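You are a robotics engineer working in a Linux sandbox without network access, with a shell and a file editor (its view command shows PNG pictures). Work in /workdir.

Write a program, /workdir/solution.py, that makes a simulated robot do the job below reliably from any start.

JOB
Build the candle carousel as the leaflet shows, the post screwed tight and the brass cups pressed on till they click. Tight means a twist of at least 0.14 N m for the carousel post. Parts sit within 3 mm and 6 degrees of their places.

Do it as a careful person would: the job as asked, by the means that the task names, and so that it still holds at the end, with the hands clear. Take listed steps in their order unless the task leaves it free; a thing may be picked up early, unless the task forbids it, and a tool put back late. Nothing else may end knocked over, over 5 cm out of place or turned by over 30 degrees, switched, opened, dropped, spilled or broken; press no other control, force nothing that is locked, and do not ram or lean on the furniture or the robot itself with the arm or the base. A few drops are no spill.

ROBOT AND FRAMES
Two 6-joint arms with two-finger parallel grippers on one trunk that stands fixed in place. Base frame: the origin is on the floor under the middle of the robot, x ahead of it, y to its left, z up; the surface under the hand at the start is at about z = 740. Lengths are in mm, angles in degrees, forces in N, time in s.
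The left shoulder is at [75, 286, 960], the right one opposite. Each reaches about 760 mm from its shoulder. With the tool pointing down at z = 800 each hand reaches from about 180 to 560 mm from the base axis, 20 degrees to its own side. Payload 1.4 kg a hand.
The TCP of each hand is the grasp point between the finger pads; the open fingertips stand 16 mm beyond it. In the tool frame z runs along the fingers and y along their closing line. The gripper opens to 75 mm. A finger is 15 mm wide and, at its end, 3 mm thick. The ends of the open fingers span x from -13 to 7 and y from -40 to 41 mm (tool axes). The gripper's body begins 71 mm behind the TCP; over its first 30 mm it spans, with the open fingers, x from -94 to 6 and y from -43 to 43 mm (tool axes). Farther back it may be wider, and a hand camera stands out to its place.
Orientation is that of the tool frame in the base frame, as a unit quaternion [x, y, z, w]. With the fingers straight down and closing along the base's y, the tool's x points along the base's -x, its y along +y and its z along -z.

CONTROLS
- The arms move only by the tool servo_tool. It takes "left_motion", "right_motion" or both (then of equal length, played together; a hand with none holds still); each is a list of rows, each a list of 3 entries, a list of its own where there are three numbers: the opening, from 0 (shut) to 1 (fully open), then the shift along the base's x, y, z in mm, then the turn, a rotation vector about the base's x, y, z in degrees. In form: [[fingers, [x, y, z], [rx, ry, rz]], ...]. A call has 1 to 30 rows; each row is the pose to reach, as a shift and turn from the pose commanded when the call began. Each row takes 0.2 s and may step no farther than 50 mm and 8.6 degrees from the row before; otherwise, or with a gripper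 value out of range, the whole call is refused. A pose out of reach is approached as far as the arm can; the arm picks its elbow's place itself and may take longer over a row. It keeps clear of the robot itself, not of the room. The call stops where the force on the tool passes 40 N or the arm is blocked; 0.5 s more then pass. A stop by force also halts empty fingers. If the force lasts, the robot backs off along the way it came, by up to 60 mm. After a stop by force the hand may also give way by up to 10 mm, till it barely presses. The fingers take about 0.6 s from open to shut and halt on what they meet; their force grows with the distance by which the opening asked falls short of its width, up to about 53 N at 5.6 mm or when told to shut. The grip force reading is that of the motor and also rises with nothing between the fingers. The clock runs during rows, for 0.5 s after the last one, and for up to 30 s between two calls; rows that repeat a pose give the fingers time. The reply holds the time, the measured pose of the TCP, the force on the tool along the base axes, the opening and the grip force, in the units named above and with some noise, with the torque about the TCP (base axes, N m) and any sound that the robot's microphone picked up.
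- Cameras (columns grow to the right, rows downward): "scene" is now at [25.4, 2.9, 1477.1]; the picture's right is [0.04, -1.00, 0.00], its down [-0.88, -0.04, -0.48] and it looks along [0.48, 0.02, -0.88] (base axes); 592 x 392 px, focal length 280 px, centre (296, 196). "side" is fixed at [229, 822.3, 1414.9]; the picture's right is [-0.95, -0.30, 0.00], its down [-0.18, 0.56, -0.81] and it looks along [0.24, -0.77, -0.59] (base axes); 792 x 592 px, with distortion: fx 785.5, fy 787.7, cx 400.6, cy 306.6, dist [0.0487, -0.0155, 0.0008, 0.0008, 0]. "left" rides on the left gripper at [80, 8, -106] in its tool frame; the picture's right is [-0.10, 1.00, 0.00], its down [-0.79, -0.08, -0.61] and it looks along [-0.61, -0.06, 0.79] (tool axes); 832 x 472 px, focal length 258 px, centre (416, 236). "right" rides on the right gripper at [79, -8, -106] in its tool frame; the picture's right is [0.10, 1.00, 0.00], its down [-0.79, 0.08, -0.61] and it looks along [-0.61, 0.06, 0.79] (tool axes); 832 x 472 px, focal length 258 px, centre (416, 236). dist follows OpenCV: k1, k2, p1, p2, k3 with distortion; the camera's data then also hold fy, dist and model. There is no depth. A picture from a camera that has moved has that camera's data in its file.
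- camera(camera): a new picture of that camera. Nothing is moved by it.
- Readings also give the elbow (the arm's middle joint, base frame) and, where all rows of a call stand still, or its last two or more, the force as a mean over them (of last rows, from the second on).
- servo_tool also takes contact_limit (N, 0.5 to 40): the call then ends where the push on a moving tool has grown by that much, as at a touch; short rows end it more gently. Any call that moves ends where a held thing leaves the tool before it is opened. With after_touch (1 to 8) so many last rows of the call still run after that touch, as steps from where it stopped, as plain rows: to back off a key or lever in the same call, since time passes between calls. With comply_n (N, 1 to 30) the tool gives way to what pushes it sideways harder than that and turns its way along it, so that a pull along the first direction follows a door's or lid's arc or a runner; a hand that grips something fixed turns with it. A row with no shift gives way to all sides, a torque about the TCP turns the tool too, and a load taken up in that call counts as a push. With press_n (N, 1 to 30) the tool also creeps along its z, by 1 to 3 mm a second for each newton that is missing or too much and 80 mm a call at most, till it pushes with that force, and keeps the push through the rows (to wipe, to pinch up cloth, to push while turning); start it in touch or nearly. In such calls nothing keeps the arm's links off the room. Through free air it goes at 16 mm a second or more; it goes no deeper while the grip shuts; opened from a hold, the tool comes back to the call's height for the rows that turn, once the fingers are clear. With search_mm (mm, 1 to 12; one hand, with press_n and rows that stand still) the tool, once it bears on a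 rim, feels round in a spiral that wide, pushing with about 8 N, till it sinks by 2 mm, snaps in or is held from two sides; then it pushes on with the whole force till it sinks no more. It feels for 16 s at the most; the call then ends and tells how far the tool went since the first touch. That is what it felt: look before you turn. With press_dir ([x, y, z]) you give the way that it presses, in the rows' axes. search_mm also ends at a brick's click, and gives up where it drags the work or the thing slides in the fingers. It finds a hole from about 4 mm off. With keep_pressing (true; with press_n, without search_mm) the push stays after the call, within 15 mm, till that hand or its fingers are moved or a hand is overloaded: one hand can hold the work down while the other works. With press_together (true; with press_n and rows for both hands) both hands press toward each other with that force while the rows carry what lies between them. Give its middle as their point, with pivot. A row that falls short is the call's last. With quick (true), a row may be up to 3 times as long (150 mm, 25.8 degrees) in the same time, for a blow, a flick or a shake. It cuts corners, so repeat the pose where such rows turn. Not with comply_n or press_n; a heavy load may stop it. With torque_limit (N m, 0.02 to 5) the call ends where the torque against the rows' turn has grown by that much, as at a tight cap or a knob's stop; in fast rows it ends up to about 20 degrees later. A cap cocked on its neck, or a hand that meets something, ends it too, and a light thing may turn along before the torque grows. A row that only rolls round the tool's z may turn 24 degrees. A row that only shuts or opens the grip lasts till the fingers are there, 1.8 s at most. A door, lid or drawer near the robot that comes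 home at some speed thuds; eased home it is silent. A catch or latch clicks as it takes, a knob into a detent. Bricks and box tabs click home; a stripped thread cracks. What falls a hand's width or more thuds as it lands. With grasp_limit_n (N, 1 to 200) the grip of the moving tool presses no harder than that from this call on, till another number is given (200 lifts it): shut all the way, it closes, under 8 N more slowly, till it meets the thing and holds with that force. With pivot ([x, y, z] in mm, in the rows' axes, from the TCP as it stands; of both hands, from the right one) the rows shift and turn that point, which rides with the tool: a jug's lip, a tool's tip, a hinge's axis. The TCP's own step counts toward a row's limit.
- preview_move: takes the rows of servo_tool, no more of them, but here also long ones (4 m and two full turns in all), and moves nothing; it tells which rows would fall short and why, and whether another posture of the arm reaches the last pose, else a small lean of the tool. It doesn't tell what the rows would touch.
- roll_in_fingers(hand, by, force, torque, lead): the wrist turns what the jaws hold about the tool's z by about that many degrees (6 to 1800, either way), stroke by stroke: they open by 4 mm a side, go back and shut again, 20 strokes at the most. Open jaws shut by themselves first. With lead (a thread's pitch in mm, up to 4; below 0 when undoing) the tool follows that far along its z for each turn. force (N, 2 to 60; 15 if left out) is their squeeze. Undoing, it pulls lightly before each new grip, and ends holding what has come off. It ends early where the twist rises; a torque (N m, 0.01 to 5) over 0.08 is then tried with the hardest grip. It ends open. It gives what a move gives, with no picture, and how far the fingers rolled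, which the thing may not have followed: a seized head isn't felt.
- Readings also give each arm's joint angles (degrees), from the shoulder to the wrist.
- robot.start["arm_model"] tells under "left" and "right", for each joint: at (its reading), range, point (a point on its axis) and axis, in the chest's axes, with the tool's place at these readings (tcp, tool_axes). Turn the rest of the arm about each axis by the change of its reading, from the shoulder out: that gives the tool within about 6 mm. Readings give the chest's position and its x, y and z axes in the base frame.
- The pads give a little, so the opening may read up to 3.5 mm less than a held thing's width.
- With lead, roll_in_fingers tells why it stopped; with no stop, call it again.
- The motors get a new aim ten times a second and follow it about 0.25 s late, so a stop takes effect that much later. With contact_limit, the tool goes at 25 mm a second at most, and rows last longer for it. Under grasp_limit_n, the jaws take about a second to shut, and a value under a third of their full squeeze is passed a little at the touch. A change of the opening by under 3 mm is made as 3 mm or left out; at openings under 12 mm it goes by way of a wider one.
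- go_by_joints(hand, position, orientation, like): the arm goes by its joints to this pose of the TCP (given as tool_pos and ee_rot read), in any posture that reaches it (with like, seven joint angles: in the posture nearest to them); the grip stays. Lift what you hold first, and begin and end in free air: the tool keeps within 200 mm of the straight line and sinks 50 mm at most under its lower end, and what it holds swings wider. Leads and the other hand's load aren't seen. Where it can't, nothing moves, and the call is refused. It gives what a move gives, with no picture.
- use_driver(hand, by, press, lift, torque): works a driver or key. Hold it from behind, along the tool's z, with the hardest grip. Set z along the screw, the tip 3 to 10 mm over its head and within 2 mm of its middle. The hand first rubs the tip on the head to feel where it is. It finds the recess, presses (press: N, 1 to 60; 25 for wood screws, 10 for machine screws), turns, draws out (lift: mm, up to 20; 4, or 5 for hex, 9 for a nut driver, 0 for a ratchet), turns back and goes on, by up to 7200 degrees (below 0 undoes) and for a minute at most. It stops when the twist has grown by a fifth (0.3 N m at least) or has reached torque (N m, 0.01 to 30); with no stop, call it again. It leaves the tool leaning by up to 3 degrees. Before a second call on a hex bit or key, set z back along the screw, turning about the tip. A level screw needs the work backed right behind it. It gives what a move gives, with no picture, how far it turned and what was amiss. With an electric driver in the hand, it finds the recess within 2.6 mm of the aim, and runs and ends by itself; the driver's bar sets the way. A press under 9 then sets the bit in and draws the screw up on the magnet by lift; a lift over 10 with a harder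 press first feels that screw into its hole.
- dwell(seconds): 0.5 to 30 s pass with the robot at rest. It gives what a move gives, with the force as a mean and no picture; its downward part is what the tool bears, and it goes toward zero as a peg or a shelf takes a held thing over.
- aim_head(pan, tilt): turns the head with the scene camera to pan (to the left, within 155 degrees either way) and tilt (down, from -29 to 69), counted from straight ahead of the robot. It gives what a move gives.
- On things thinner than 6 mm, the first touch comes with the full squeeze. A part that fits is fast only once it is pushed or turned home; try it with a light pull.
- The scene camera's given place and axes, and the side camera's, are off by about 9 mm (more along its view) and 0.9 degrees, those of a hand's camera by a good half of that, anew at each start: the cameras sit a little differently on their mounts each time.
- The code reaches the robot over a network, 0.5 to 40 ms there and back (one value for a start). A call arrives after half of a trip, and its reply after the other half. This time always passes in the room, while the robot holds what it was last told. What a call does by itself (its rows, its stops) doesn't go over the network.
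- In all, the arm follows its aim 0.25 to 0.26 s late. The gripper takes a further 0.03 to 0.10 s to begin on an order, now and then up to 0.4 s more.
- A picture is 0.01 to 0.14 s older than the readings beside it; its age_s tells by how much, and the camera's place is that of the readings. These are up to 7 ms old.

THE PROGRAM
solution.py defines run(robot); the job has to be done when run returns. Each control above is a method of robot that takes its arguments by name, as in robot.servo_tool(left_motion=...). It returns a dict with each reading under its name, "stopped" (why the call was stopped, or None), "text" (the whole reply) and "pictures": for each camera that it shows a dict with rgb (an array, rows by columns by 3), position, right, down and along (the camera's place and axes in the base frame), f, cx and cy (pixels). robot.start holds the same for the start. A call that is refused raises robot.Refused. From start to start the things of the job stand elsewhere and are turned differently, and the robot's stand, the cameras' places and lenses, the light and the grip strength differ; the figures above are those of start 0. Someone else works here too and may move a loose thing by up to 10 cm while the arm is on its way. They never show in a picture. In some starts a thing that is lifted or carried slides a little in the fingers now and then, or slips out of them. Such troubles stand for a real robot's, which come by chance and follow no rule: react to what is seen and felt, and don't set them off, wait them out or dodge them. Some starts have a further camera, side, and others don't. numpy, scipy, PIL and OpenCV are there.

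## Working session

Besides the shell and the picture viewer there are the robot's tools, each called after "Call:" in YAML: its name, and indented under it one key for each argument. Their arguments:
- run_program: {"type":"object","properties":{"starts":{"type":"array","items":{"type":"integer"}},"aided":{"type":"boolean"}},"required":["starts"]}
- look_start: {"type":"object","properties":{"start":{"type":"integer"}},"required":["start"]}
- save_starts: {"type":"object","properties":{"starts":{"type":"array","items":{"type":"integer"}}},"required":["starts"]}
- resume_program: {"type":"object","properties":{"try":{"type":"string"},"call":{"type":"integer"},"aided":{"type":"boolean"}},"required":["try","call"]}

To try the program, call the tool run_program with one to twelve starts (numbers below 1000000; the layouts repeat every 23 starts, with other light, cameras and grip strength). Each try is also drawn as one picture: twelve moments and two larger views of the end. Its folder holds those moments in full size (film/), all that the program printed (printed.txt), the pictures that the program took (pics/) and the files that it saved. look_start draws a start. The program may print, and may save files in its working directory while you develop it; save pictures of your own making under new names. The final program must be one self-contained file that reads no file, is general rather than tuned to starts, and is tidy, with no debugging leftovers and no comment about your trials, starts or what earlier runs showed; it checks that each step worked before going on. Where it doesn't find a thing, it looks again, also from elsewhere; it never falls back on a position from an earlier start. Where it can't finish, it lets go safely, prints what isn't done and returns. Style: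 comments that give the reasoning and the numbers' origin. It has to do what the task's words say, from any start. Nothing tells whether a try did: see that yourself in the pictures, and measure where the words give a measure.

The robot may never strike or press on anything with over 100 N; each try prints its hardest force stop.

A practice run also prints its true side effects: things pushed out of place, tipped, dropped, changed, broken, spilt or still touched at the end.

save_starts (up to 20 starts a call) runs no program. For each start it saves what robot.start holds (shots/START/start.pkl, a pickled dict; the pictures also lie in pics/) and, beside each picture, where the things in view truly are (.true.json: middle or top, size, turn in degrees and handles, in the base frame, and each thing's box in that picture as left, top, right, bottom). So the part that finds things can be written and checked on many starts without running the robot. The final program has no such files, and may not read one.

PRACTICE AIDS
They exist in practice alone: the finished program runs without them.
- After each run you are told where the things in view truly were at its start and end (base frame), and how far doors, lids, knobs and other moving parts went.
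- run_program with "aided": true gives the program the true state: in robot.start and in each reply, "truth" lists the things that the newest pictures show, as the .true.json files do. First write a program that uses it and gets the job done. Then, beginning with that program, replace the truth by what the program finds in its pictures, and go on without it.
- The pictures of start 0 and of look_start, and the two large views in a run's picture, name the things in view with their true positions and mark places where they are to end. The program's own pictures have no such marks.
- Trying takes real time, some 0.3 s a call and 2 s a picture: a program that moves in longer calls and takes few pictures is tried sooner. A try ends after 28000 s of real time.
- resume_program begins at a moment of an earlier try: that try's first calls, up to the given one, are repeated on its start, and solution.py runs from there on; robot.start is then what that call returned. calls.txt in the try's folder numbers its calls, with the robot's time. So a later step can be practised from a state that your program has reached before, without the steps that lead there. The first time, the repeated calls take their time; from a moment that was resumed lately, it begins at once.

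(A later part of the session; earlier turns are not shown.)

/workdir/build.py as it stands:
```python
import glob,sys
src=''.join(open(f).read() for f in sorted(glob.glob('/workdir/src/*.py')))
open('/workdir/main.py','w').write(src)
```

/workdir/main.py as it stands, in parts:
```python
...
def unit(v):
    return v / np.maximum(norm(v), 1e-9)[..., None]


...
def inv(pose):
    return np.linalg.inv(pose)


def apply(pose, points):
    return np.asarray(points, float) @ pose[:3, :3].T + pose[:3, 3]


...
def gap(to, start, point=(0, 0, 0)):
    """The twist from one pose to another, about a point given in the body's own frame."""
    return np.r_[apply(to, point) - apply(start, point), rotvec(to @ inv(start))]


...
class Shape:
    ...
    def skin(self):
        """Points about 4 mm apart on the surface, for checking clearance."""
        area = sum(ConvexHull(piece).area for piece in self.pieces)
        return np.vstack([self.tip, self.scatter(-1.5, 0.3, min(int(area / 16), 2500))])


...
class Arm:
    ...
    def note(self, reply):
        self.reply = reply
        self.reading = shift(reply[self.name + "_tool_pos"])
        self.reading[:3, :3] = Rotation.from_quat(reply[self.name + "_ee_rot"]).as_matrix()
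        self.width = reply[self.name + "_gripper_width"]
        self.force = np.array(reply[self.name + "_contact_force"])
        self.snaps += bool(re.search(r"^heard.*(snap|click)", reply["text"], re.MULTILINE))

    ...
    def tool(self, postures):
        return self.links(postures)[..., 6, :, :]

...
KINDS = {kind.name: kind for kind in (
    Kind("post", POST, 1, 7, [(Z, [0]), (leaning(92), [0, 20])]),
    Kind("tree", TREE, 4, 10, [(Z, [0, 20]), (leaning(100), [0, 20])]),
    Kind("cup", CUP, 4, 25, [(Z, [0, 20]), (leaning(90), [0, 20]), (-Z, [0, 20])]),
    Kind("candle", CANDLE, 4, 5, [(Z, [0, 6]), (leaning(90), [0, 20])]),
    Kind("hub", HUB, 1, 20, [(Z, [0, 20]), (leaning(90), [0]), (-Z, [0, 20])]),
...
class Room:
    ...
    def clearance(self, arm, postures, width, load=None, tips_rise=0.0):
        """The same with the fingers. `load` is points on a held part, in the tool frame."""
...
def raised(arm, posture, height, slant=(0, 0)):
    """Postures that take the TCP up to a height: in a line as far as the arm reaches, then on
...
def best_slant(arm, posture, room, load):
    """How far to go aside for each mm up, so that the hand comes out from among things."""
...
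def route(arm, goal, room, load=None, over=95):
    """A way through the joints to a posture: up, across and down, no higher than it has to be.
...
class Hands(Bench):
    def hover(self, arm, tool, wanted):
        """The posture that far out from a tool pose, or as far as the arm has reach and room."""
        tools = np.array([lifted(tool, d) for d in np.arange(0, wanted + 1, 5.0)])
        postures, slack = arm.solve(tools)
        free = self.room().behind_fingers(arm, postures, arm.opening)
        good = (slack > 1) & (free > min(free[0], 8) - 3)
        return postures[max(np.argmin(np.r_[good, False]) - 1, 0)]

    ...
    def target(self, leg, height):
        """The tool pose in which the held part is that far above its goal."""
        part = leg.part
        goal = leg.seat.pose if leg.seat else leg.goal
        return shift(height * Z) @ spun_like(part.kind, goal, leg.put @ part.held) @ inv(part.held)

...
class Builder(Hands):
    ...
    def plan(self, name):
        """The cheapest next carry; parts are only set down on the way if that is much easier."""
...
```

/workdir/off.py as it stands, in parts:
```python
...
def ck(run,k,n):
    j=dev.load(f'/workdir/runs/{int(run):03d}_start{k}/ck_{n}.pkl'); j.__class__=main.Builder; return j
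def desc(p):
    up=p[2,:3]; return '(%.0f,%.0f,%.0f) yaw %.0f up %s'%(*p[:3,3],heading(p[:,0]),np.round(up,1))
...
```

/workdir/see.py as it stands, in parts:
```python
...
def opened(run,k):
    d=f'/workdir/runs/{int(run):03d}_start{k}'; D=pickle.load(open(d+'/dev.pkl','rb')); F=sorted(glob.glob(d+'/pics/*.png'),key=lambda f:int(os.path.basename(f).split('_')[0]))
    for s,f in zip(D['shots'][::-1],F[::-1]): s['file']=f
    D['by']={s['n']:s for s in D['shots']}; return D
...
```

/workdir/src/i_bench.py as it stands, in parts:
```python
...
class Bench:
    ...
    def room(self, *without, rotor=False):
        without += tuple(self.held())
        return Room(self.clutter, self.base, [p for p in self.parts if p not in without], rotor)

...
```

View /workdir/v/a.png

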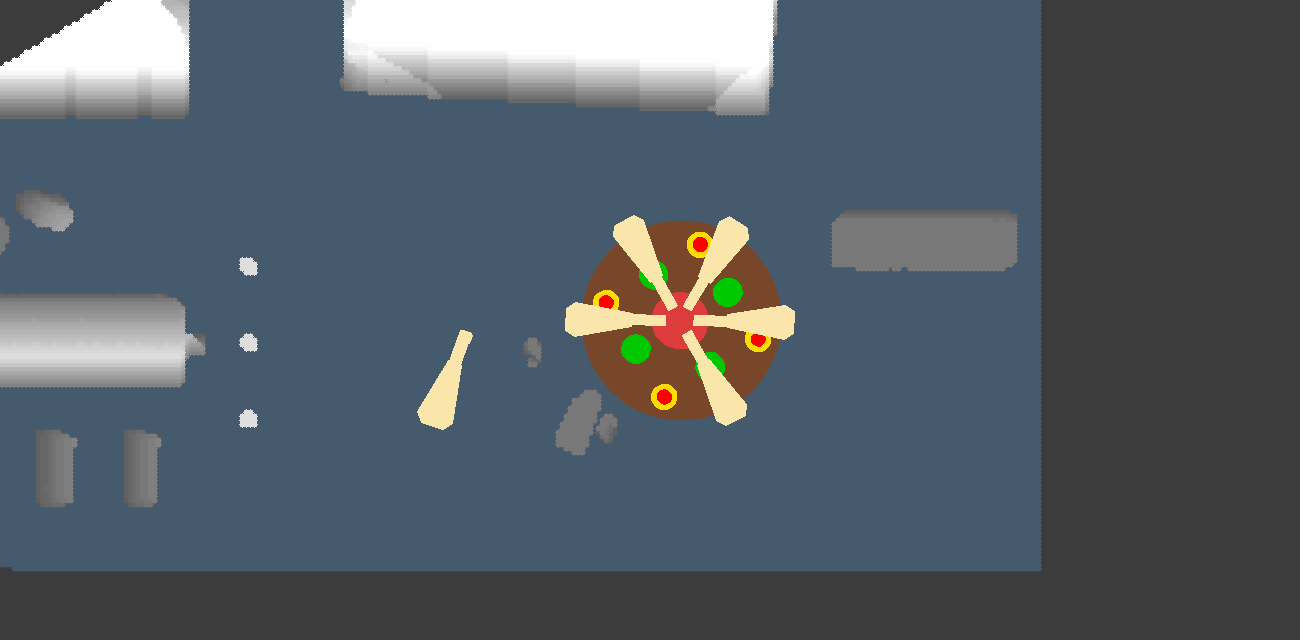

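```bash
cd /workdir && export OMP_NUM_THREADS=1 OPENBLAS_NUM_THREADS=1 && python build.py && python - <<'E'
from off import *
import see
j=ck(45,48,1177); l=j.plan('vane'); print(desc(l.part.pose), l.arm.name,l.choice,l.cost,desc(l.goal),l.put[:3,3],l.put[:3,2],l.put[:3,1])
D=see.opened(45,48); r=[x for x in D['log'] if x[0]==1185][0][3]; a=l.arm; a.note(r); a.aim=a.reading; a.opening=0; a.load=l.part; l.part.held=l.held; l.part.choice=l.choice
goal=j.hover(a,j.target(l,0),35); print(goal, a.posture)
load=apply(a.load.held,a.load.shape.skin[:150]); room=j.room()
print(room.clearance(a,np.array([a.posture,goal]),0,load))
print(best_slant(a,goal,room,load))
up=raised(a,goal,950); print(room.clearance(a,up,0,load).round(),up[::3].round(), a.tool(up)[:,2,3].round())
try: p=route(a,goal,room,load); print(room.clearance(a,p,0,load).min())
except Trouble as t: print(t)
E
```

```text
(379,-336,745) yaw -142 up [ 0.1 -1.   0.1] right 824 18.47170153030274 (342,-226,752) yaw -163 up [-0.2 -0.5  0.8] [ 314.7 -226.8  760.2] [ 0.7 -0.6 -0.4] [-0.   0.6 -0.8]
[ 53.2  38.1 130.   17.2 155.   27.3] [ -7.1  16.4 136.    9.3  83.7 -46.5]
[18.   7.5]
[0.5 0.8]
[  8.   4.  -1.  -8. -18. -24. -24. -24. -24. -24. -24. -20. -10.  -0.  10.  18.  18.  18.  18.] [[ 53.  38. 130.  17. 155.  27.]
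 [ 53.  32. 130.  23. 155.  27.]
 [ 53.  26. 130.  30. 155.  27.]
 [ 53.  20. 128.  36. 155.  26.]
 [ 53.  15. 126.  43. 155.  26.]
 [ 53.  11. 123.  50. 155.  26.]
 [ 52.   8. 119.  57. 155.  25.]] [780. 790. 800. 810. 820. 830. 840. 850. 860. 870. 880. 890. 900. 910. 920. 930. 940. 950. 960.]
no clear way for the right arm
```

```bash
cd /workdir && export OMP_NUM_THREADS=1 OPENBLAS_NUM_THREADS=1 && python - <<'E'
from off import *
import pickle
C=pickle.load(open('carries_45.pkl','rb'))
for c in C:
    if c['kind']!='vane': continue
    row=[]
    for s in c['shots'][1:]:
        g=gap(inv(s['seat'])@s['held'][0]['pose'],np.eye(4))
        row.append('%.0f(%.1f %.1f|%.0f %.0f %.0f)'%(g[2],g[0],g[1],*g[3:]))
    if c['tries']>1 and c['k'] in ('46','48','50','54') or c['k']=='51': print(c['k'],c['n'],'g%d'%c['grasp'],*row[:24])
E
```

```text
46 759 g4 16(-1.7 2.4|0 1 0) 15(-1.4 2.0|-0 -3 0) 15(-2.6 2.1|-0 -4 1) 13(-3.4 -0.4|-0 -4 1) 14(-1.7 -0.4|-1 -5 1) 14(-0.4 -0.6|-1 -4 1) 14(-1.6 -0.3|-1 -4 1) 14(-2.6 -0.2|-1 -4 1) 14(-0.4 -0.5|-1 -5 1) 35(-0.2 -0.4|-0 -1 1) 22(1.4 0.4|0 -0 1) 6(-2.5 -0.8|2 -0 -1)
46 981 g5 20(0.1 1.9|0 -0 -0) 15(0.0 1.2|-0 -1 0) 14(-1.5 -0.3|0 -4 1) 14(-1.7 -0.5|0 -5 1) 14(-1.9 0.5|1 -5 2) 14(-1.5 0.4|1 -6 2) 15(-1.7 1.7|1 -6 2) 14(-0.7 0.4|2 -6 3) 15(-0.6 1.2|2 -6 3) 33(1.8 1.6|-0 -3 4) 19(-2.0 -0.1|0 0 -0) 12(-3.8 -0.7|1 -2 -0) 8(-3.7 -0.6|1 -2 -3) 3(-3.9 -0.5|1 -2 -3)
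48 873 g4 22(1.5 0.8|-0 0 0) 15(-1.6 1.4|0 -3 1) 15(-1.7 1.3|1 -3 1) 15(-1.6 1.0|1 -3 2) 15(-1.2 1.3|0 -3 2) 15(-0.8 1.4|0 -3 3) 15(-1.6 2.0|1 -4 4) 15(-1.6 0.8|1 -4 5) 15(-0.7 1.0|1 -4 5) 33(0.9 3.7|-0 -1 6) 19(-1.4 -0.0|0 -1 0) 14(-3.6 -0.1|1 -1 -0) 12(-3.1 -0.5|1 -8 -1) 14(-2.1 -1.2|1 -7 -1) 14(-2.8 0.3|1 -8 -1) 14(-1.3 0.8|1 -7 -0) 14(-2.2 0.8|2 -8 0) 14(-1.5 1.1|1 -8 0) 15(-1.5 2.0|1 -7 1) 32(0.1 2.2|0 -7 0) 23(-0.9 0.4|0 -1 -0) 14(-3.9 1.4|0 -3 -0) 14(-4.0 1.2|1 -4 0) 14(-4.0 1.2|1 -4 0)
48 1006 g4 19(1.0 0.7|0 1 0) 14(-1.2 0.7|0 -3 1) 14(-1.5 0.6|0 -4 1) 14(-1.0 1.3|0 -3 2) 14(-1.3 1.1|1 -4 2) 14(-0.8 1.4|0 -5 3) 14(-1.2 1.9|1 -5 4) 14(1.5 1.5|1 -5 4) 15(-1.5 1.9|2 -5 5) 34(1.4 0.4|-1 -1 1) 21(-1.1 0.4|0 1 0) 13(-2.2 0.1|-0 -0 -0) 13(-3.0 -0.1|1 -2 -0) 9(-3.4 -0.2|1 -4 -2) 6(-3.6 -0.2|1 -4 -2)
50 1227 g4 23(0.9 1.5|-0 0 0) 13(-0.4 0.3|-1 -2 0) 10(-1.7 0.4|-0 -4 -0) 10(-2.1 0.1|-0 -5 -1) 13(-1.2 -0.5|-1 -5 -2) 11(-2.1 0.1|-0 -6 -2) 12(-1.5 -0.4|0 -6 -3) 13(-1.2 0.5|-0 -5 -3) 13(-1.3 0.6|0 -5 -3) 33(1.4 3.9|-0 -3 -3) 22(0.1 2.8|0 -1 -0) 12(-0.8 -0.3|1 -2 -0) 12(-1.9 0.4|0 -3 -0) 13(-0.8 -0.7|0 -3 -1) 12(-1.8 -0.1|1 -3 -1) 8(-1.9 0.1|0 -3 -3) 2(-1.9 0.1|1 -3 -2)
50 1315 g5 18(-0.7 -0.1|2 -0 1) 12(-3.8 -0.6|2 -4 -0) 13(-1.8 -0.5|1 -7 0) 13(-1.6 0.0|2 -7 1) 14(-0.1 0.8|2 -6 1) 14(-0.1 0.9|2 -7 1) 15(-0.3 2.5|1 -7 2) 14(-0.1 1.9|2 -8 3) 14(-0.8 1.7|2 -8 4) 32(3.7 1.4|3 -4 6) 17(-0.7 -0.9|0 0 0) 13(-3.5 -0.1|0 -2 0) 14(-1.2 0.1|-0 -2 0) 14(-2.1 0.1|-1 -5 1) 14(-2.2 0.1|-1 -6 1) 14(-2.6 0.9|-1 -5 2) 14(-2.3 1.4|-1 -5 3) 14(-1.8 1.5|-1 -6 3) 14(-1.5 1.5|-1 -6 4) 33(1.2 0.4|-0 -2 4) 19(-1.1 -0.2|0 0 -0) 10(-3.4 -0.0|0 -0 -2) 8(-3.3 0.1|0 0 -3) 2(-3.3 0.1|0 0 -3)
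51 664 g4 20(-0.8 -0.5|0 1 0) 8(-0.8 0.2|-1 1 1) 2(-1.0 0.1|-0 0 3)
51 719 g4 20(3.6 3.4|0 0 0) 12(-1.6 -0.3|0 -0 0) 10(-2.0 -0.3|1 -0 0) 5(-2.2 -0.3|0 0 -1)
51 763 g4 16(1.1 1.1|0 1 0) 11(-1.5 0.1|0 1 0) 9(-1.6 -0.2|1 0 -2) 5(-1.7 -0.1|0 2 -3)
51 823 g5 20(-0.9 -1.3|-0 1 -0) 11(-1.8 -0.2|0 -0 0) 7(-2.0 -0.2|0 -1 1)
51 864 g9 17(0.3 -0.7|0 -0 -0) 11(0.6 0.2|1 -1 -1) 9(0.5 -0.2|1 -1 -1) 5(0.1 -0.6|0 -2 -2)
51 934 g4 17(0.2 0.4|1 0 0) 13(-0.6 0.7|1 -1 0) 11(-1.0 -0.3|2 -1 -0) 7(-0.7 -0.1|1 0 -2)
54 558 g4 21(-1.4 1.1|-0 0 -0) 15(-2.3 0.7|0 -4 0) 15(-2.3 0.7|0 -5 -0) 15(-2.4 0.7|1 -5 -0) 15(-1.6 0.1|1 -5 -0) 15(-1.1 -0.0|1 -5 -0) 15(-2.6 -0.6|0 -5 -0) 15(-1.0 -0.2|0 -5 -0) 15(-1.5 -0.5|0 -5 -0) 31(3.3 0.5|1 -3 0) 24(0.9 0.4|-0 1 0) 9(-2.9 0.1|-1 2 2) 3(-3.2 -0.1|-0 1 2)
54 621 g4 22(-0.5 0.8|-0 -0 0) 11(-2.5 -0.2|1 -3 -0) 13(-1.5 0.4|1 -2 -0) 13(-1.2 0.7|1 -2 -0) 13(-1.4 0.6|1 -2 -0) 13(-1.3 0.7|1 -2 -0) 13(-0.9 0.6|0 -2 0) 13(-1.4 0.7|1 -2 0) 13(-1.1 0.3|0 -2 0) 35(0.5 1.6|-1 -1 0) 23(0.4 1.7|0 -1 0) 14(-0.6 2.0|1 -2 1) 13(-1.0 0.9|1 -2 1) 12(-2.2 -0.2|1 -2 1) 4(-2.2 0.1|0 -2 -1)
54 764 g4 22(-0.8 -0.7|0 -0 -0) 11(-2.9 -0.4|1 -3 0) 10(-3.7 -0.2|0 -6 2) 8(-3.7 -0.2|1 -7 1) 8(-3.7 -0.2|1 -7 1) 5(-2.8 -0.1|0 -4 2) 32(1.4 -0.0|2 0 1) 23(4.1 -2.4|1 -1 -1) 6(-2.3 -0.3|-0 1 0)
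54 830 g3 21(1.8 0.7|0 0 -0) 15(-2.2 0.5|1 -7 -1) 14(-2.3 0.6|0 -7 -1) 14(-2.4 0.6|1 -7 -1) 15(-1.9 -0.0|0 -7 1) 15(-2.1 0.1|0 -7 0) 14(-1.9 0.1|-0 -7 1) 15(-2.2 0.1|0 -7 1) 15(-2.0 -0.0|0 -7 1) 29(0.6 -0.8|-0 -4 1) 22(-0.9 -0.9|-1 -0 0) 7(-2.8 -0.1|-2 -2 1)
```

```bash
cd /workdir && export OMP_NUM_THREADS=1 OPENBLAS_NUM_THREADS=1 && cat > hb6.py <<'E'
from off import *
import pickle,collections,sys
C=pickle.load(open(f'carries_{sys.argv[1]}.pkl','rb'))
for kind in ('vane','candle','cup','tree'):
  G=collections.defaultdict(list); foot=np.array([0,0,KINDS[kind].shape.corners[:,2].min()])
  for c in C:
    if c['kind']!=kind: continue
    s=c['shots'][-1]; p=s['seat'][:3,:3]@(apply(inv(s['seat'])@s['held'][0]['pose'],foot)-foot); h=unit((s['seat']-s['eye'])[:2,3])
    G[c['k'],s['arm'][0]].append((p[:2]@h,c['grasp'],c['tries']))
  print(kind,*['\n  %s%s '%k+' '.join('%.1f(g%d%s)'%(a,b,'x%d'%t if t>1 else '') for a,b,t in v) for k,v in G.items()] if kind in('vane','candle') else '')
  A=np.array([x[0] for v in G.values() for x in v]); m=np.median(A)
  for w in (0,.3,.5,.7):
    E=[]
    for v in G.values():
        b=m
        for x in v: E.append(x[0]-b); b+=w*(x[0]-b)
    print(' w',w,'median %.2f rms %.2f, >1.3: %d of %d'%(m,np.sqrt(np.mean(np.square(E))),(np.abs(E)>1.3).sum(),len(E)))
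E
python hb6.py 45
```

```text
vane 
  46r -2.4(g4x2) -3.3(g5x2) -1.5(g10) 
  46l -2.2(g4) -0.7(g5) -1.4(g9) 
  47r -3.1(g4x2) -2.7(g4x2) -1.9(g9) 
  47l -2.8(g5x2) -0.3(g5) -1.6(g10x2) 
  48r -1.9(g4) -2.0(g4) -1.3(g4x3) -2.4(g4x2) -1.4(g3) -0.6(g2) 
  49l 1.3(g4x2) -0.5(g4) 
  49r -0.8(g3) -2.2(g2) -0.1(g4) -1.0(g2) 
  50l -1.2(g3) -2.0(g3) -1.3(g4) -1.2(g4x2) -0.8(g2) 
  50r -3.4(g5x3) 
  51l -1.0(g4) -1.9(g5) 
  51r -2.4(g4) -1.9(g4) -0.5(g9) -0.8(g4) 
  52r -1.4(g3) -1.0(g3) -1.9(g4x2) -0.2(g3) -0.7(g4) -2.4(g3) 
  53l -0.9(g4) -1.8(g4) -1.2(g4) -1.4(g4x2) 
  53r -1.8(g5x2) -0.8(g10) 
  54r -3.5(g4x2) -1.6(g4x2) -2.7(g4) -2.8(g4x2) -2.1(g3x2) -1.6(g4) 
  55r -1.1(g4) 1.2(g4) 
  55l -0.4(g4) -2.9(g4x2) -2.2(g4) -1.9(g4)
 w 0 median -1.53 rms 0.99, >1.3: 10 of 60
 w 0.3 median -1.53 rms 0.98, >1.3: 13 of 60
 w 0.5 median -1.53 rms 1.02, >1.3: 13 of 60
 w 0.7 median -1.53 rms 1.08, >1.3: 13 of 60
candle 
  46r -2.9(g5x4) 1.0(g4) 2.8(g6) 
  46l 1.4(g5x2) 
  47r 2.5(g4) 2.4(g4) 4.7(g5x5) 4.6(g6x2) 
  48r 2.1(g4) 2.1(g4) 2.2(g5) 1.7(g5) 
  49r 0.6(g4) 1.4(g4) -1.9(g4) 0.4(g5) 
  50r -1.7(g5x6) 0.6(g5) 
  50l 1.5(g5x2) 3.3(g5x2) 
  51r 1.4(g4) 1.0(g4) 1.1(g5) 2.2(g5) 
  52r -1.4(g5x2) 0.8(g4) 0.8(g5) 1.3(g5) 
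  53r 1.1(g4) 1.3(g4) 
  53l 1.9(g5) 0.7(g5) 
  54r 1.8(g4) 2.0(g5) 3.5(g5) 3.0(g5) 
  55r -1.1(g5) 1.2(g5) 2.3(g5) 3.9(g5)
 w 0 median 1.37 rms 1.60, >1.3: 12 of 40
 w 0.3 median 1.37 rms 1.52, >1.3: 12 of 40
 w 0.5 median 1.37 rms 1.53, >1.3: 12 of 40
 w 0.7 median 1.37 rms 1.56, >1.3: 16 of 40
cup
 w 0 median -1.44 rms 0.53, >1.3: 0 of 40
 w 0.3 median -1.44 rms 0.51, >1.3: 0 of 40
 w 0.5 median -1.44 rms 0.52, >1.3: 0 of 40
 w 0.7 median -1.44 rms 0.53, >1.3: 0 of 40
tree
 w 0 median -0.25 rms 0.39, >1.3: 1 of 40
 w 0.3 median -0.25 rms 0.41, >1.3: 1 of 40
 w 0.5 median -0.25 rms 0.43, >1.3: 1 of 40
 w 0.7 median -0.25 rms 0.45, >1.3: 1 of 40
```

```bash
cd /workdir; ls; wc -l src/*.py; cat build.py; cat stub.py
```

```text
__pycache__
build.py
cap.txt
carries_45.pkl
col.py
cov.py
cs.py
cz.py
dev.py
dr.py
dz.py
dz2.py
dz3.py
e.py
e1.py
ed.py
exp1.py
exp2.py
exp3.py
exp4.py
exp5.py
f3.py
f4.py
f5.py
f6.py
f7.py
fallback_043.py
fb.py
fing.py
fit0.py
fit1.py
fit2.py
fl.py
fm.py
fr.py
geo.py
geo1.py
geo2.py
geo3.py
geo4.py
geo5.py
geo6.py
hb.py
hb2.py
hb3.py
hb3_candle.npy
hb3_cup.npy
hb3_hub.npy
hb3_tree.npy
hb3_vane.npy
hb4.py
hb5.py
hb6.py
hd.py
hv.py
hy.py
hy2.py
jl.py
k1.py
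k2.py
kin0.py
lf.py
lg.py
lg2.py
lj.py
main.py
mem.py
mem2.py
mg.py
mon.txt
nr.py
o1.txt
o2.txt
o5.py
off.py
pf.py
pics
pr.py
prof.out
rec.py
resume.txt
rp.py
runs
see.py
shots
sl.py
sl2.py
solution.py
src
src_036
src_039
src_043
src_044
src_045
start0
stub.py
sv.py
t.py
t2.py
t3.py
t4.py
t5.py
tg.py
tl.py
tr.sh
trk.py
truth.py
ts.py
u.py
u2.py
u3.py
v
vp.py
vw.py
wk.py
wr.py
   109 src/a_frames.py
   149 src/b_shapes.py
   257 src/c_vision.py
   269 src/d_arm.py
   109 src/e_calibrate.py
   205 src/f_parts.py
   175 src/g_world.py
   321 src/h_plan.py
   240 src/i_bench.py
   313 src/j_handle.py
   301 src/k_job.py
  2448 total
import glob,sys
src=''.join(open(f).read() for f in sorted(glob.glob('/workdir/src/*.py')))
open('/workdir/main.py','w').write(src)
import sys; sys.path.insert(0,'/workdir')
import dev
def run(robot): dev.go(robot)
```

```bash
cd /workdir; cat src/a_frames.py src/b_shapes.py src/c_vision.py
```

```text
"""Builds the candle carousel in the leaflet's order: post, trees, cups, candles, hub, vanes.

The motors' readings miss the true hand by degrees, so everything rests on the hand cameras:
the arms are first calibrated on the carousel's base, every part is found by fitting its shape
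to pictures, and each part is steered onto its seat with both of them in one picture.
Lengths are in mm, angles in degrees, and a pose is a 4 x 4 matrix.
"""
import copy
import itertools
import re
from functools import cache, cached_property

import cv2
import numpy as np
from scipy import ndimage
from scipy.optimize import least_squares
from scipy.spatial import ConvexHull, cKDTree
from scipy.spatial.transform import Rotation


class Trouble(Exception):
    """One attempt at a step went wrong; the caller may look again and retry."""


# ---------------------------------------------------------------------------------------------
# Poses
# ---------------------------------------------------------------------------------------------

X, Y, Z = np.eye(3)
TABLE = 740.0


def norm(v):
    return np.linalg.norm(v, axis=-1)


def unit(v):
    return v / np.maximum(norm(v), 1e-9)[..., None]


def wrap(angle, period=360.0):
    return (angle + period / 2) % period - period / 2


def ramp(x, zero, one):
    return np.clip((x - zero) / (one - zero), 0, 1)


def shift(v):
    pose = np.eye(4)
    pose[:3, 3] = v
    return pose


def turn(rotvec, about=(0, 0, 0)):
    pose = np.eye(4)
    pose[:3, :3] = cv2.Rodrigues(np.radians(np.asarray(rotvec, float)))[0]
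    pose[:3, 3] = about - pose[:3, :3] @ about
    return pose


def twist(step, about):
    """A turn by step[3:] about a point, then a shift by step[:3]."""
    return shift(step[:3]) @ turn(step[3:], about)


def inv(pose):
    return np.linalg.inv(pose)


def apply(pose, points):
    return np.asarray(points, float) @ pose[:3, :3].T + pose[:3, 3]


def ride(poses, points):
    """Points as each of several poses carries them."""
    return np.c_[points[:, :3], np.ones(len(points))] @ poses[..., :3, :].swapaxes(-1, -2)


def rotvec(pose):
    return Rotation.from_matrix(pose[..., :3, :3]).as_rotvec(degrees=True)


def gap(to, start, point=(0, 0, 0)):
    """The twist from one pose to another, about a point given in the body's own frame."""
    return np.r_[apply(to, point) - apply(start, point), rotvec(to @ inv(start))]


def heading(v):
    return np.degrees(np.arctan2(v[1], v[0]))


def angle_between(a, b):
    return np.degrees(np.arctan2(norm(np.cross(a, b)), np.dot(a, b)))


def tilt(pose):
    return angle_between(pose[:3, 2], Z)


def swing(a, b):
    """The shortest rotation vector that takes direction a to direction b."""
    return unit(np.cross(a, b)) * angle_between(a, b)


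def tool_pose(position, yaw=0.0, pitch=0.0, roll=0.0):
    """Fingers down, the camera looking along yaw; pitch leans the fingertips that way."""
    return (shift(position) @ turn(yaw * Z) @ turn(roll * X) @ turn(-pitch * Y)
            @ np.diag([-1.0, 1, -1, 1]))


# ---------------------------------------------------------------------------------------------
# Shapes. All sizes were measured in close pictures. A round part's origin is the middle of its
# underside, with z along its axis.
# ---------------------------------------------------------------------------------------------

def circle(radius, height, count=32, centre=(0, 0)):
    a = np.radians(np.arange(count) * 360 / count)
    return np.c_[centre[0] + radius * np.cos(a), centre[1] + radius * np.sin(a),
                 np.full(count, float(height))]


def lathe(*profile, count=32, centre=(0, 0)):
    """A convex turned piece, from (radius, height) pairs."""
    return np.vstack([circle(r, z, count, centre) for r, z in profile])


def box(xs, ys, zs):
    return np.array(list(itertools.product(xs, ys, zs)), float)


def polar(radius, angle):
    return radius * np.array([np.cos(np.radians(angle)), np.sin(np.radians(angle))])


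class Shape:
    """A union of convex pieces in one colour, perhaps with dark holes that open upwards.

    A `tip` is a thin piece in another colour: it is not looked for, but it is in the way.
    """

    def __init__(self, colour, pieces, mouths=None, tip=np.zeros((0, 3))):
        self.colour, self.pieces, self.mouths, self.tip = colour, pieces, mouths, tip
        self.corners = np.vstack(pieces)
        self.middle = (self.corners.min(0) + self.corners.max(0)) / 2
        self.above, self.within = -np.inf, np.inf  # edges count above this z and within this x

    def sunk(self, depth, within=np.inf):
        """The same shape with its foot that deep in a hole, where no camera sees it."""
        shape = copy.copy(self)
        shape.above, shape.within = self.corners[:, 2].min() + depth, within
        return shape

    @cached_property
    def planes(self):
        return [np.unique(ConvexHull(piece).equations.round(4), axis=0) for piece in self.pieces]

    def distance(self, points):
        """From each point to the shape (a little short near corners); negative inside."""
        return np.min([(points @ p[:, :3].T + p[:, 3]).max(1) for p in self.planes], axis=0)

    def scatter(self, nearest, farthest, count):
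        """Evenly spread points whose distance from the shape lies in a range."""
        points = np.random.default_rng(0).uniform(self.corners.min(0) - farthest,
                                                  self.corners.max(0) + farthest, (40000, 3))
        distance = np.concatenate([self.distance(some) for some in np.split(points, 20)])
        points = points[(distance > nearest) & (distance < farthest)]
        chosen, apart = [], np.full(len(points), np.inf)
        for _ in range(count):
            chosen.append(points[apart.argmax()])
            apart = np.minimum(apart, norm(points - chosen[-1]))
        return np.array(chosen)

    @cached_property
    def core(self):
        return self.scatter(-99, -0.8, 60)

    @cached_property
    def halo(self):
        return self.scatter(4, 8, 80)

    @cached_property
    def skin(self):
        """Points about 4 mm apart on the surface, for checking clearance."""
        area = sum(ConvexHull(piece).area for piece in self.pieces)
        return np.vstack([self.tip, self.scatter(-1.5, 0.3, min(int(area / 16), 2500))])


class Group:
    """Shapes that move as one body: the first in its own frame, the others at poses on it."""

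    def __init__(self, shape, others):
        self.middle, self.first, self.others = shape.middle, shape, others


def round_mouths(radius, height, centres, count=24):
    return (np.vstack([circle(radius, height, count, c) for c in centres]),
            np.vstack([circle(1, 0, count) for _ in centres]))


def slot_mouths(x0, x1, y, height, poses):
    t, one = np.linspace(0.15, 0.85, 5), np.ones(5)
    points = np.vstack([np.c_[x0 + (x1 - x0) * t, s * y * one, height * one] for s in (-1, 1)]
                       + [np.c_[x * one, y * (2 * t - 1), height * one] for x in (x0, x1)])
    outward = np.repeat([-Y, Y, -X, X], 5, axis=0)
    return (np.vstack([apply(pose, points) for pose in poses]),
            np.vstack([outward @ pose[:3, :3].T for pose in poses]))


def bevelled(xs, ys, zs, bevel=0.6):
    inner = [np.add(span, (bevel, -bevel)) for span in (xs, ys, zs)]
    return np.vstack([box(xs, *inner[1:]), box(inner[0], ys, inner[2]), box(*inner[:2], zs)])


def fingers(width):
    """Both fingers in the tool frame. A station is z, near x, far x and thickness."""
    stations = [(16, 6.5, -3.9, 2.8), (12, 5.6, -7.9, 3.4), (0, 6.8, -18.2, 5.4),
                (-12, 6.8, -25.4, 7.8), (-30, 6.8, -33.3, 15.4), (-55, 6.8, -52, 25.8)]
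    pieces = []
    for side in (-1, 1):
        rings = [np.array([[near, 0, z], [far, 0, z], [near, t, z], [far, min(t, 3 + t / 5), z]])
                 * [1, side, 1] + side * width / 2 * Y for z, near, far, t in stations]
        pieces += [np.vstack(rings[a:b]) for a, b in ((0, 3), (2, 4), (3, 5), (4, 6))]
    return Shape("dark", pieces)


def gripper(width):
    """All of the hand that its own camera sees: fingers, their sliders and the body."""
    slider = width / 2 + 28
    return Shape("dark", fingers(width).pieces + [box((-70, 8), (-slider, slider), (-72, -55)),
                                                  box((-94, 10), (-50, 50), (-125, -62))])


HOLES = [polar(54, 45 + 90 * k) for k in range(4)]
PINS = [polar(78, 90 * k) for k in range(4)]
BASE = Shape("brown", [lathe((98, 0), (100, 2.2), (100, 17), (97, 20), count=96)],
             round_mouths(8.4, 19, HOLES))
PIN = Shape("brass", [lathe((3.9, 0), (3.9, 4), (3.1, 6.1), count=16)])
POST = Shape("beech", [lathe((13, 0), (14, 1), (14, 31), (9, 39)), lathe((9, 39), (7.9, 113.5)),
                       lathe((7.9, 113.5), (10.9, 120.5), (10.9, 123.5))],
             tip=lathe((6, 125), (3, 131), (3, 138), (3, 145), count=4))
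TREE = Shape("green", [lathe((7, 0), (8, 1), (8, 8.5)),
                       lathe((14.3, 8.5), (14.3, 15.7), (9.3, 25.7)),
                       lathe((11.7, 25.7), (11.7, 30.6), (5.9, 38.1)),
                       lathe((8.1, 38.1), (8.1, 39.6), (0.8, 54.2))])
CUP = Shape("brass", [lathe((11.7, 0), (12.4, 0.7), (12.4, 2.6), (10.8, 9)),
                      lathe((10.8, 9), (9.6, 20.7)), lathe((9.6, 20.7), (12.7, 23.4), (12.7, 24.4))])
CANDLE = Shape("red", [lathe((6.3, 0), (7, 0.7), (7, 59.5), (2.6, 69.5))],
               tip=lathe((1, 78), count=2))
SLOTS = [turn(60 * k * Z) for k in range(6)]
HUB = Shape("red", [lathe((16, 0), (28, 5), (28, 30.3), (27.3, 31), count=64)])
SLOTTED_HUB = Shape("red", HUB.pieces, slot_mouths(14.8, 24.15, 3.15, 29.9, SLOTS))
# A vane's origin is where the tenon leaves the bar; x runs out to the blade, the tenon along -z.
VANE = Shape("birch", [
    bevelled((-5.5, 34.3), (-5, 5), (0, 12)),
    np.vstack([box((-4.5, 4.5), (-3, 3), (1, -12)), box((-3.5, 3.5), (-2, 2), (-13,))]),
    apply(shift(6 * Z) @ turn(30 * X), np.vstack([
        box((x,), (-half, half), (-1.2, 1.2)) for x, half in ((28, 7), (85.6, 19), (94.5, 12))]))])


# ---------------------------------------------------------------------------------------------
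# Pictures
# ---------------------------------------------------------------------------------------------

TABLE_RGB = np.float32([95, 122, 150])  # every picture is balanced so that the table has this


def sample(image, uv):
    uv = np.asarray(uv, np.float32)
    return cv2.remap(image, uv[..., 0], uv[..., 1], cv2.INTER_LINEAR,
                     borderMode=cv2.BORDER_REPLICATE)


class Shot:
    """A hand camera's picture, with the true pose of the camera as far as it is known."""

    def __init__(self, picture, eye):
        self.raw, self.eye = picture["rgb"], eye
        self.f = picture["f"]
        self.centre = np.array([picture["cx"], picture["cy"]]) - 0.5
        self.hidden = np.zeros(self.raw.shape[:2], np.uint8)  # 1 where the gripper is
        self.maps = {}

    @cached_property
    def gain(self):
        some = self.raw[::4, ::4].reshape(-1, 3).astype(np.float32)
        blue = some[(some[:, 2] > 1.35 * some[:, 0]) & (some[:, 2] > 1.1 * some[:, 1])
                    & (some[:, 2] > 80)]
        return TABLE_RGB / np.median(blue, axis=0) if len(blue) > 300 else np.float32(1)

    def logs(self):
        """log(R/G), log(G/B), which shade hardly changes, and the log of the brightness."""
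        r, g, b = cv2.split(np.log(cv2.GaussianBlur(self.raw * self.gain, (0, 0), 0.6) + 4))
        return r - g, g - b, np.maximum(np.maximum(r, g), b) - np.float32(np.log(154))

    def colour(self, name, uv=None):
        """How well each pixel, or each of the points uv, has a material's colour: 0 to 1."""
        if name not in self.maps:  # kept as bytes, since a survey holds two dozen pictures
            self.maps[name] = np.uint8(255 * COLOURS[name](*self.logs()) + 0.5)
        return (self.maps[name] if uv is None else sample(self.maps[name], uv)) / np.float32(255)

    def project(self, points):
        p = (np.asarray(points, float) - self.eye[:3, 3]) @ self.eye[:3, :3]
        return p[..., :2] / np.maximum(p[..., 2:], 1.0) * self.f + self.centre

    def sees(self, uv):
        rows, columns = self.hidden.shape
        inside = (uv > 3).all(-1) & (uv[..., 0] < columns - 4) & (uv[..., 1] < rows - 4)
        return inside & (sample(self.hidden, uv[None])[0] == 0)

    def flat(self, image, height, origin, size, cell):
        """The picture laid onto a level plane; the result's rows run along x."""
        grid = np.array([[0, cell, origin[0]], [cell, 0, origin[1]], [0, 0, height], [0, 0, 1]])
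        lens = np.array([[self.f, 0, self.centre[0]], [0, self.f, self.centre[1]], [0, 0, 1]])
        to_picture = lens @ inv(self.eye)[:3] @ grid
        flat = cv2.warpPerspective(np.asarray(image, np.float32), to_picture, (size[1], size[0]),
                                   flags=cv2.INTER_LINEAR | cv2.WARP_INVERSE_MAP)
        depth = (to_picture[2, 0] * np.arange(size[1]) + to_picture[2, 2]
                 + to_picture[2, 1] * np.arange(size[0])[:, None])
        flat[depth < 20] = 0
        return flat

    def hulls(self, shape, pose):
        return [cv2.convexHull(self.project(apply(pose, piece)).astype(np.float32))[:, 0]
                for piece in shape.pieces]

    def mask(self, shape, pose, grow=0):
        mask = np.zeros(self.hidden.shape, np.uint8)
        for hull in self.hulls(shape, pose):
            cv2.fillConvexPoly(mask, np.int32(np.clip(hull, -3000, 3000) * 8), 1, shift=3)
        return cv2.dilate(mask, np.ones((2 * grow + 1,) * 2, np.uint8)) if grow else mask


def hue(u, v):
    return np.degrees(np.arctan2(u, v))


# u = log(R/G), v = log(G/B), w = log brightness, as Shot.logs gives them. Typical (u, v), read
# off balanced pictures: table (-.25, -.21), base (.37, .28), post (.27, .40), vane (.11, .30),
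# brass (.2, 1), red (1, 0), tree (-.6, .4), fingers and paper (0, 0).
COLOURS = {
    "table": lambda u, v, w: ramp(-u - v, 0.1, 0.3) * ramp(-v, 0.0, 0.1),
    "green": lambda u, v, w: ramp(np.minimum(-u, v + 0.1), 0.08, 0.25),
    "red": lambda u, v, w: ramp(u - 1.2 * np.maximum(v, 0), 0.28, 0.5),
    "brown": lambda u, v, w: (ramp(u + v, 0.1, 0.35) * ramp(hue(u, v), 36, 44)
                              * ramp(hue(u, v), 85, 72)),
    "beech": lambda u, v, w: (ramp(u + v, 0.3, 0.48) * ramp(hue(u, v), 45, 39)
                              * ramp(hue(u, v), 20, 27) * ramp(v, 0.85, 0.65)),
    "birch": lambda u, v, w: (ramp(u + v, 0.12, 0.24) * ramp(hue(u, v), 38, 30)
                              * ramp(hue(u, v), -10, 5) * ramp(v, 0.7, 0.55)),
    "brass": lambda u, v, w: ramp(v - 0.8 * np.abs(u) + 0.18 * ramp(w, -0.5, -0.7), 0.25, 0.45),
    "dark": lambda u, v, w: ramp(w, -0.35, -0.7) * ramp(np.hypot(u, v), 0.26, 0.14),
    "metal": lambda u, v, w: ramp(w, -0.7, -0.35) * ramp(np.hypot(u, v), 0.26, 0.14),
    "shade": lambda u, v, w: ramp(w, 0.5, -3.0),
    # When edges are sought, some other colours count half: a tree is nearly black in the hand's
    # shadow, and the hub's glow reddens a vane.
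    "green edge": lambda u, v, w: np.maximum(COLOURS["green"](u, v, w), ramp(w, -1.0, -1.7) / 2),
    "birch edge": lambda u, v, w: (COLOURS["birch"](u, v, w) + ramp(u + v, 0.12, 0.24)
                                   * ramp(hue(u, v), 68, 58) * ramp(hue(u, v), -10, 5)) / 2,
}
SHADE_CONTRAST = 5.6  # makes a hole of half the brightness count as a full change of colour


def silhouette(shot, shape, pose, spacing=2.5):
    """Points on the outline of a union of convex pieces, and its outward normals there."""
    rings = []
    for piece in shape.pieces:
        uv = shot.project(apply(pose, piece))
        order = cv2.convexHull(uv.astype(np.float32), returnPoints=False)[:, 0]
        corners = uv[order]
        sides = np.roll(corners, -1, axis=0) - corners
        rings.append((piece[order], corners, unit(sides[:, ::-1] * [1, -1]), norm(sides)))
    points, normals = [], []
    for own, (piece, corners, outward, lengths) in enumerate(rings):
        ends = np.r_[0, np.cumsum(lengths)]
        along = np.arange(0.3, ends[-1], max(spacing, ends[-1] / 200))
        k = np.searchsorted(ends, along) - 1
        share = ((along - ends[k]) / lengths[k])[:, None]
        on = piece[k] * (1 - share) + np.roll(piece, -1, axis=0)[k] * share
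        beside = shot.project(apply(pose, on)) + 0.8 * outward[k]
        free = np.ones(len(k), bool)
        for other, (_, corners2, outward2, _) in enumerate(rings):
            if other != own:
                free &= (beside @ outward2.T - (corners2 * outward2).sum(1)).max(1) > 0
        points.append(on[free])
        normals.append(outward[k][free])
    return np.vstack(points), np.vstack(normals)


def mouth_edges(shot, shape, pose):
    """Points round the mouths of holes that face the camera, with normals out of the hole."""
    points, outward = shape.mouths
    world = apply(pose, points)
    facing = unit(shot.eye[:3, 3] - world) @ pose[:3, 2] > 0.25
    along = shot.project(apply(pose, points + 0.1 * np.cross(Z, outward))) - shot.project(world)
    return points[facing], unit(along[:, ::-1] * [-1, 1])[facing]


def seek(shot, uv, normals, colour, reach):
    """Along each normal, the place where a colour ends: offsets in pixels, and weights.

    The colour map only picks the edge. Its exact place is where the picture itself changes
    fastest, which does not depend on thresholds.
    """
    steps = np.arange(-reach - 3, reach + 3.1, 0.5)
    lines = uv[:, None] + steps[:, None] * normals[:, None]
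    beside = 0.8 * normals[:, None, ::-1] * [1, -1]
    strips = [lines - beside, lines, lines + beside]
    rgb = np.mean([sample(shot.raw, strip) for strip in strips], axis=0) * shot.gain
    amount = np.mean([shot.colour(colour, strip) for strip in strips], axis=0)
    amount *= SHADE_CONTRAST if colour == "shade" else 1
    change = norm(ndimage.gaussian_filter1d(rgb, 1.3, axis=1, order=1)) * 2
    fall = ndimage.correlate1d(amount, np.array([1, 1, 1, 1, .5, 0, -.5, -1, -1, -1, -1]) / 4.5,
                               axis=1)
    peak = (change >= np.roll(change, 1, 1)) & (change > np.roll(change, -1, 1))
    merit = (np.clip(fall, 0, 1) * change / (change + 12) * peak * (np.abs(steps) <= reach)
             * np.exp(-0.5 * (steps / reach) ** 2))
    k, rows = np.clip(merit.argmax(1), 1, len(steps) - 2), np.arange(len(uv))
    before, at, after = change[rows, k - 1], change[rows, k], change[rows, k + 1]
    offset = steps[k] + 0.25 * (before - after) / np.minimum(before - 2 * at + after, -1e-6)
    weight = ramp(fall[rows, k], 0.1, 0.4) * ramp(at, 2.5, 10) * (merit[rows, k] > 0)
    return np.where(weight > 0, offset, 0), weight


def find_edges(shot, shape, pose, reach, covered=None):
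    """A shape's edges in a picture: (points on the shape, normals, pixels found, weights)."""
    if isinstance(shape, Group):
        covered = np.zeros(shot.hidden.shape, np.uint8) if covered is None else covered.copy()
        found = []
        for member, at in sorted(shape.others, key=lambda other: norm(
                apply(pose @ other[1], other[0].middle) - shot.eye[:3, 3])):
            points, *rest = find_edges(shot, member, pose @ at, reach, covered)
            found.append((apply(at, points), *rest))
            covered |= shot.mask(member, pose @ at, 1)
        found.append(find_edges(shot, shape.first, pose, reach, covered))
        return [np.concatenate(column) for column in zip(*found)]
    edge = shape.colour + " edge"
    sets = [(*silhouette(shot, shape, pose), edge if edge in COLOURS else shape.colour)]
    if shape.mouths is not None:
        sets.append((*mouth_edges(shot, shape, pose), "shade"))
    found = [(np.zeros((0, 3)), np.zeros((0, 2)), np.zeros((0, 2)), np.zeros(0))]
    for points, normals, colour in sets:
        if not len(points):
            continue
        uv = shot.project(apply(pose, points))
        seen = shot.sees(uv) & (points[:, 2] > shape.above) & (points[:, 0] < shape.within)
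        if covered is not None:
            seen &= sample(covered, uv[None])[0] == 0
        if seen.any():
            offset, weight = seek(shot, uv[seen], normals[seen], colour, reach)
            found.append((points[seen], normals[seen],
                          uv[seen] + offset[:, None] * normals[seen], weight))
    return [np.concatenate(column) for column in zip(*found)]


def edge_equations(shot, pose, edges, about):
    """How far the edges miss (pixels), and how a twist of the shape about a point changes it."""
    points, normals, pixels, _ = edges
    world = apply(pose, points)
    p = (world - shot.eye[:3, 3]) @ shot.eye[:3, :3]
    slope = np.c_[normals, -(normals * p[:, :2]).sum(1) / p[:, 2]] * shot.f / p[:, 2:]
    slope = slope @ shot.eye[:3, :3].T
    miss = ((shot.project(world) - pixels) * normals).sum(1)
    return miss, np.c_[slope, np.radians(np.cross(world - about, slope))]


EDGE_NOISE = 0.7  # pixels; twice the scatter of one point, since neighbours err alike


class Fit:
    """A shape's pose in one or more pictures, found by pulling its edges onto theirs.

    `spread` tells how far the pose may be from `prior` (one sigma: three shifts of the shape's
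    middle and three turns, along `axes`). `share` is the part of the edges in view that lie
    where they should, which tells whether the thing is there at all.
    """

    def __init__(self, shots, shape, prior, spread, reaches=(8, 5, 3, 2, 2), start=None,
                 axes=np.eye(3), covered=None):
        stiffness = np.kron(np.eye(2), axes[:3, :3]) / np.asarray(spread, float)
        stiffness = stiffness @ stiffness.T
        covered = covered or [None] * len(shots)
        pose = prior if start is None else start
        for reach in reaches:
            self.edges = [find_edges(s, shape, pose, reach, c) for s, c in zip(shots, covered)]
            strength = np.concatenate([e[3] for e in self.edges])
            for width in (reach / 2, reach / 3, reach / 4):
                about = apply(pose, shape.middle)
                miss, slope = map(np.concatenate, zip(*(
                    edge_equations(s, pose, e, about) for s, e in zip(shots, self.edges))))
                weight = strength / (1 + (miss / width) ** 2) ** 2 / EDGE_NOISE ** 2
                self.information = slope.T * weight @ slope
                step = np.linalg.solve(
                    self.information + stiffness,
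                    stiffness @ gap(prior, pose, shape.middle) - slope.T @ (weight * miss))
                pose = twist(step, about) @ pose
        self.pose = pose
        self.count = len(miss)
        self.share = ((np.abs(miss) < 1.1) & (strength > 0.2)).sum() / max(len(miss), 20)
        self.doubt = np.sqrt(np.diag(inv(self.information + stiffness)))


def best_turn(shots, shape, pose, period):
    """The pose turned about its own axis so that its holes lie on the darkest places."""
    points, outward = shape.mouths

    def darkness(turned):
        total = 0.0
        for shot in shots:
            inner, outer = (shot.project(apply(turned, points + k * outward)) for k in (-2.5, 3))
            contrast = np.diff(shot.colour("shade", np.array([outer, inner])), axis=0)[0]
            total += np.clip(SHADE_CONTRAST * contrast, -1, 1) @ (shot.sees(inner) & shot.sees(outer))
        return total

    return max((pose @ turn(a * Z) for a in np.arange(-period / 2, period / 2, 2)), key=darkness)
```

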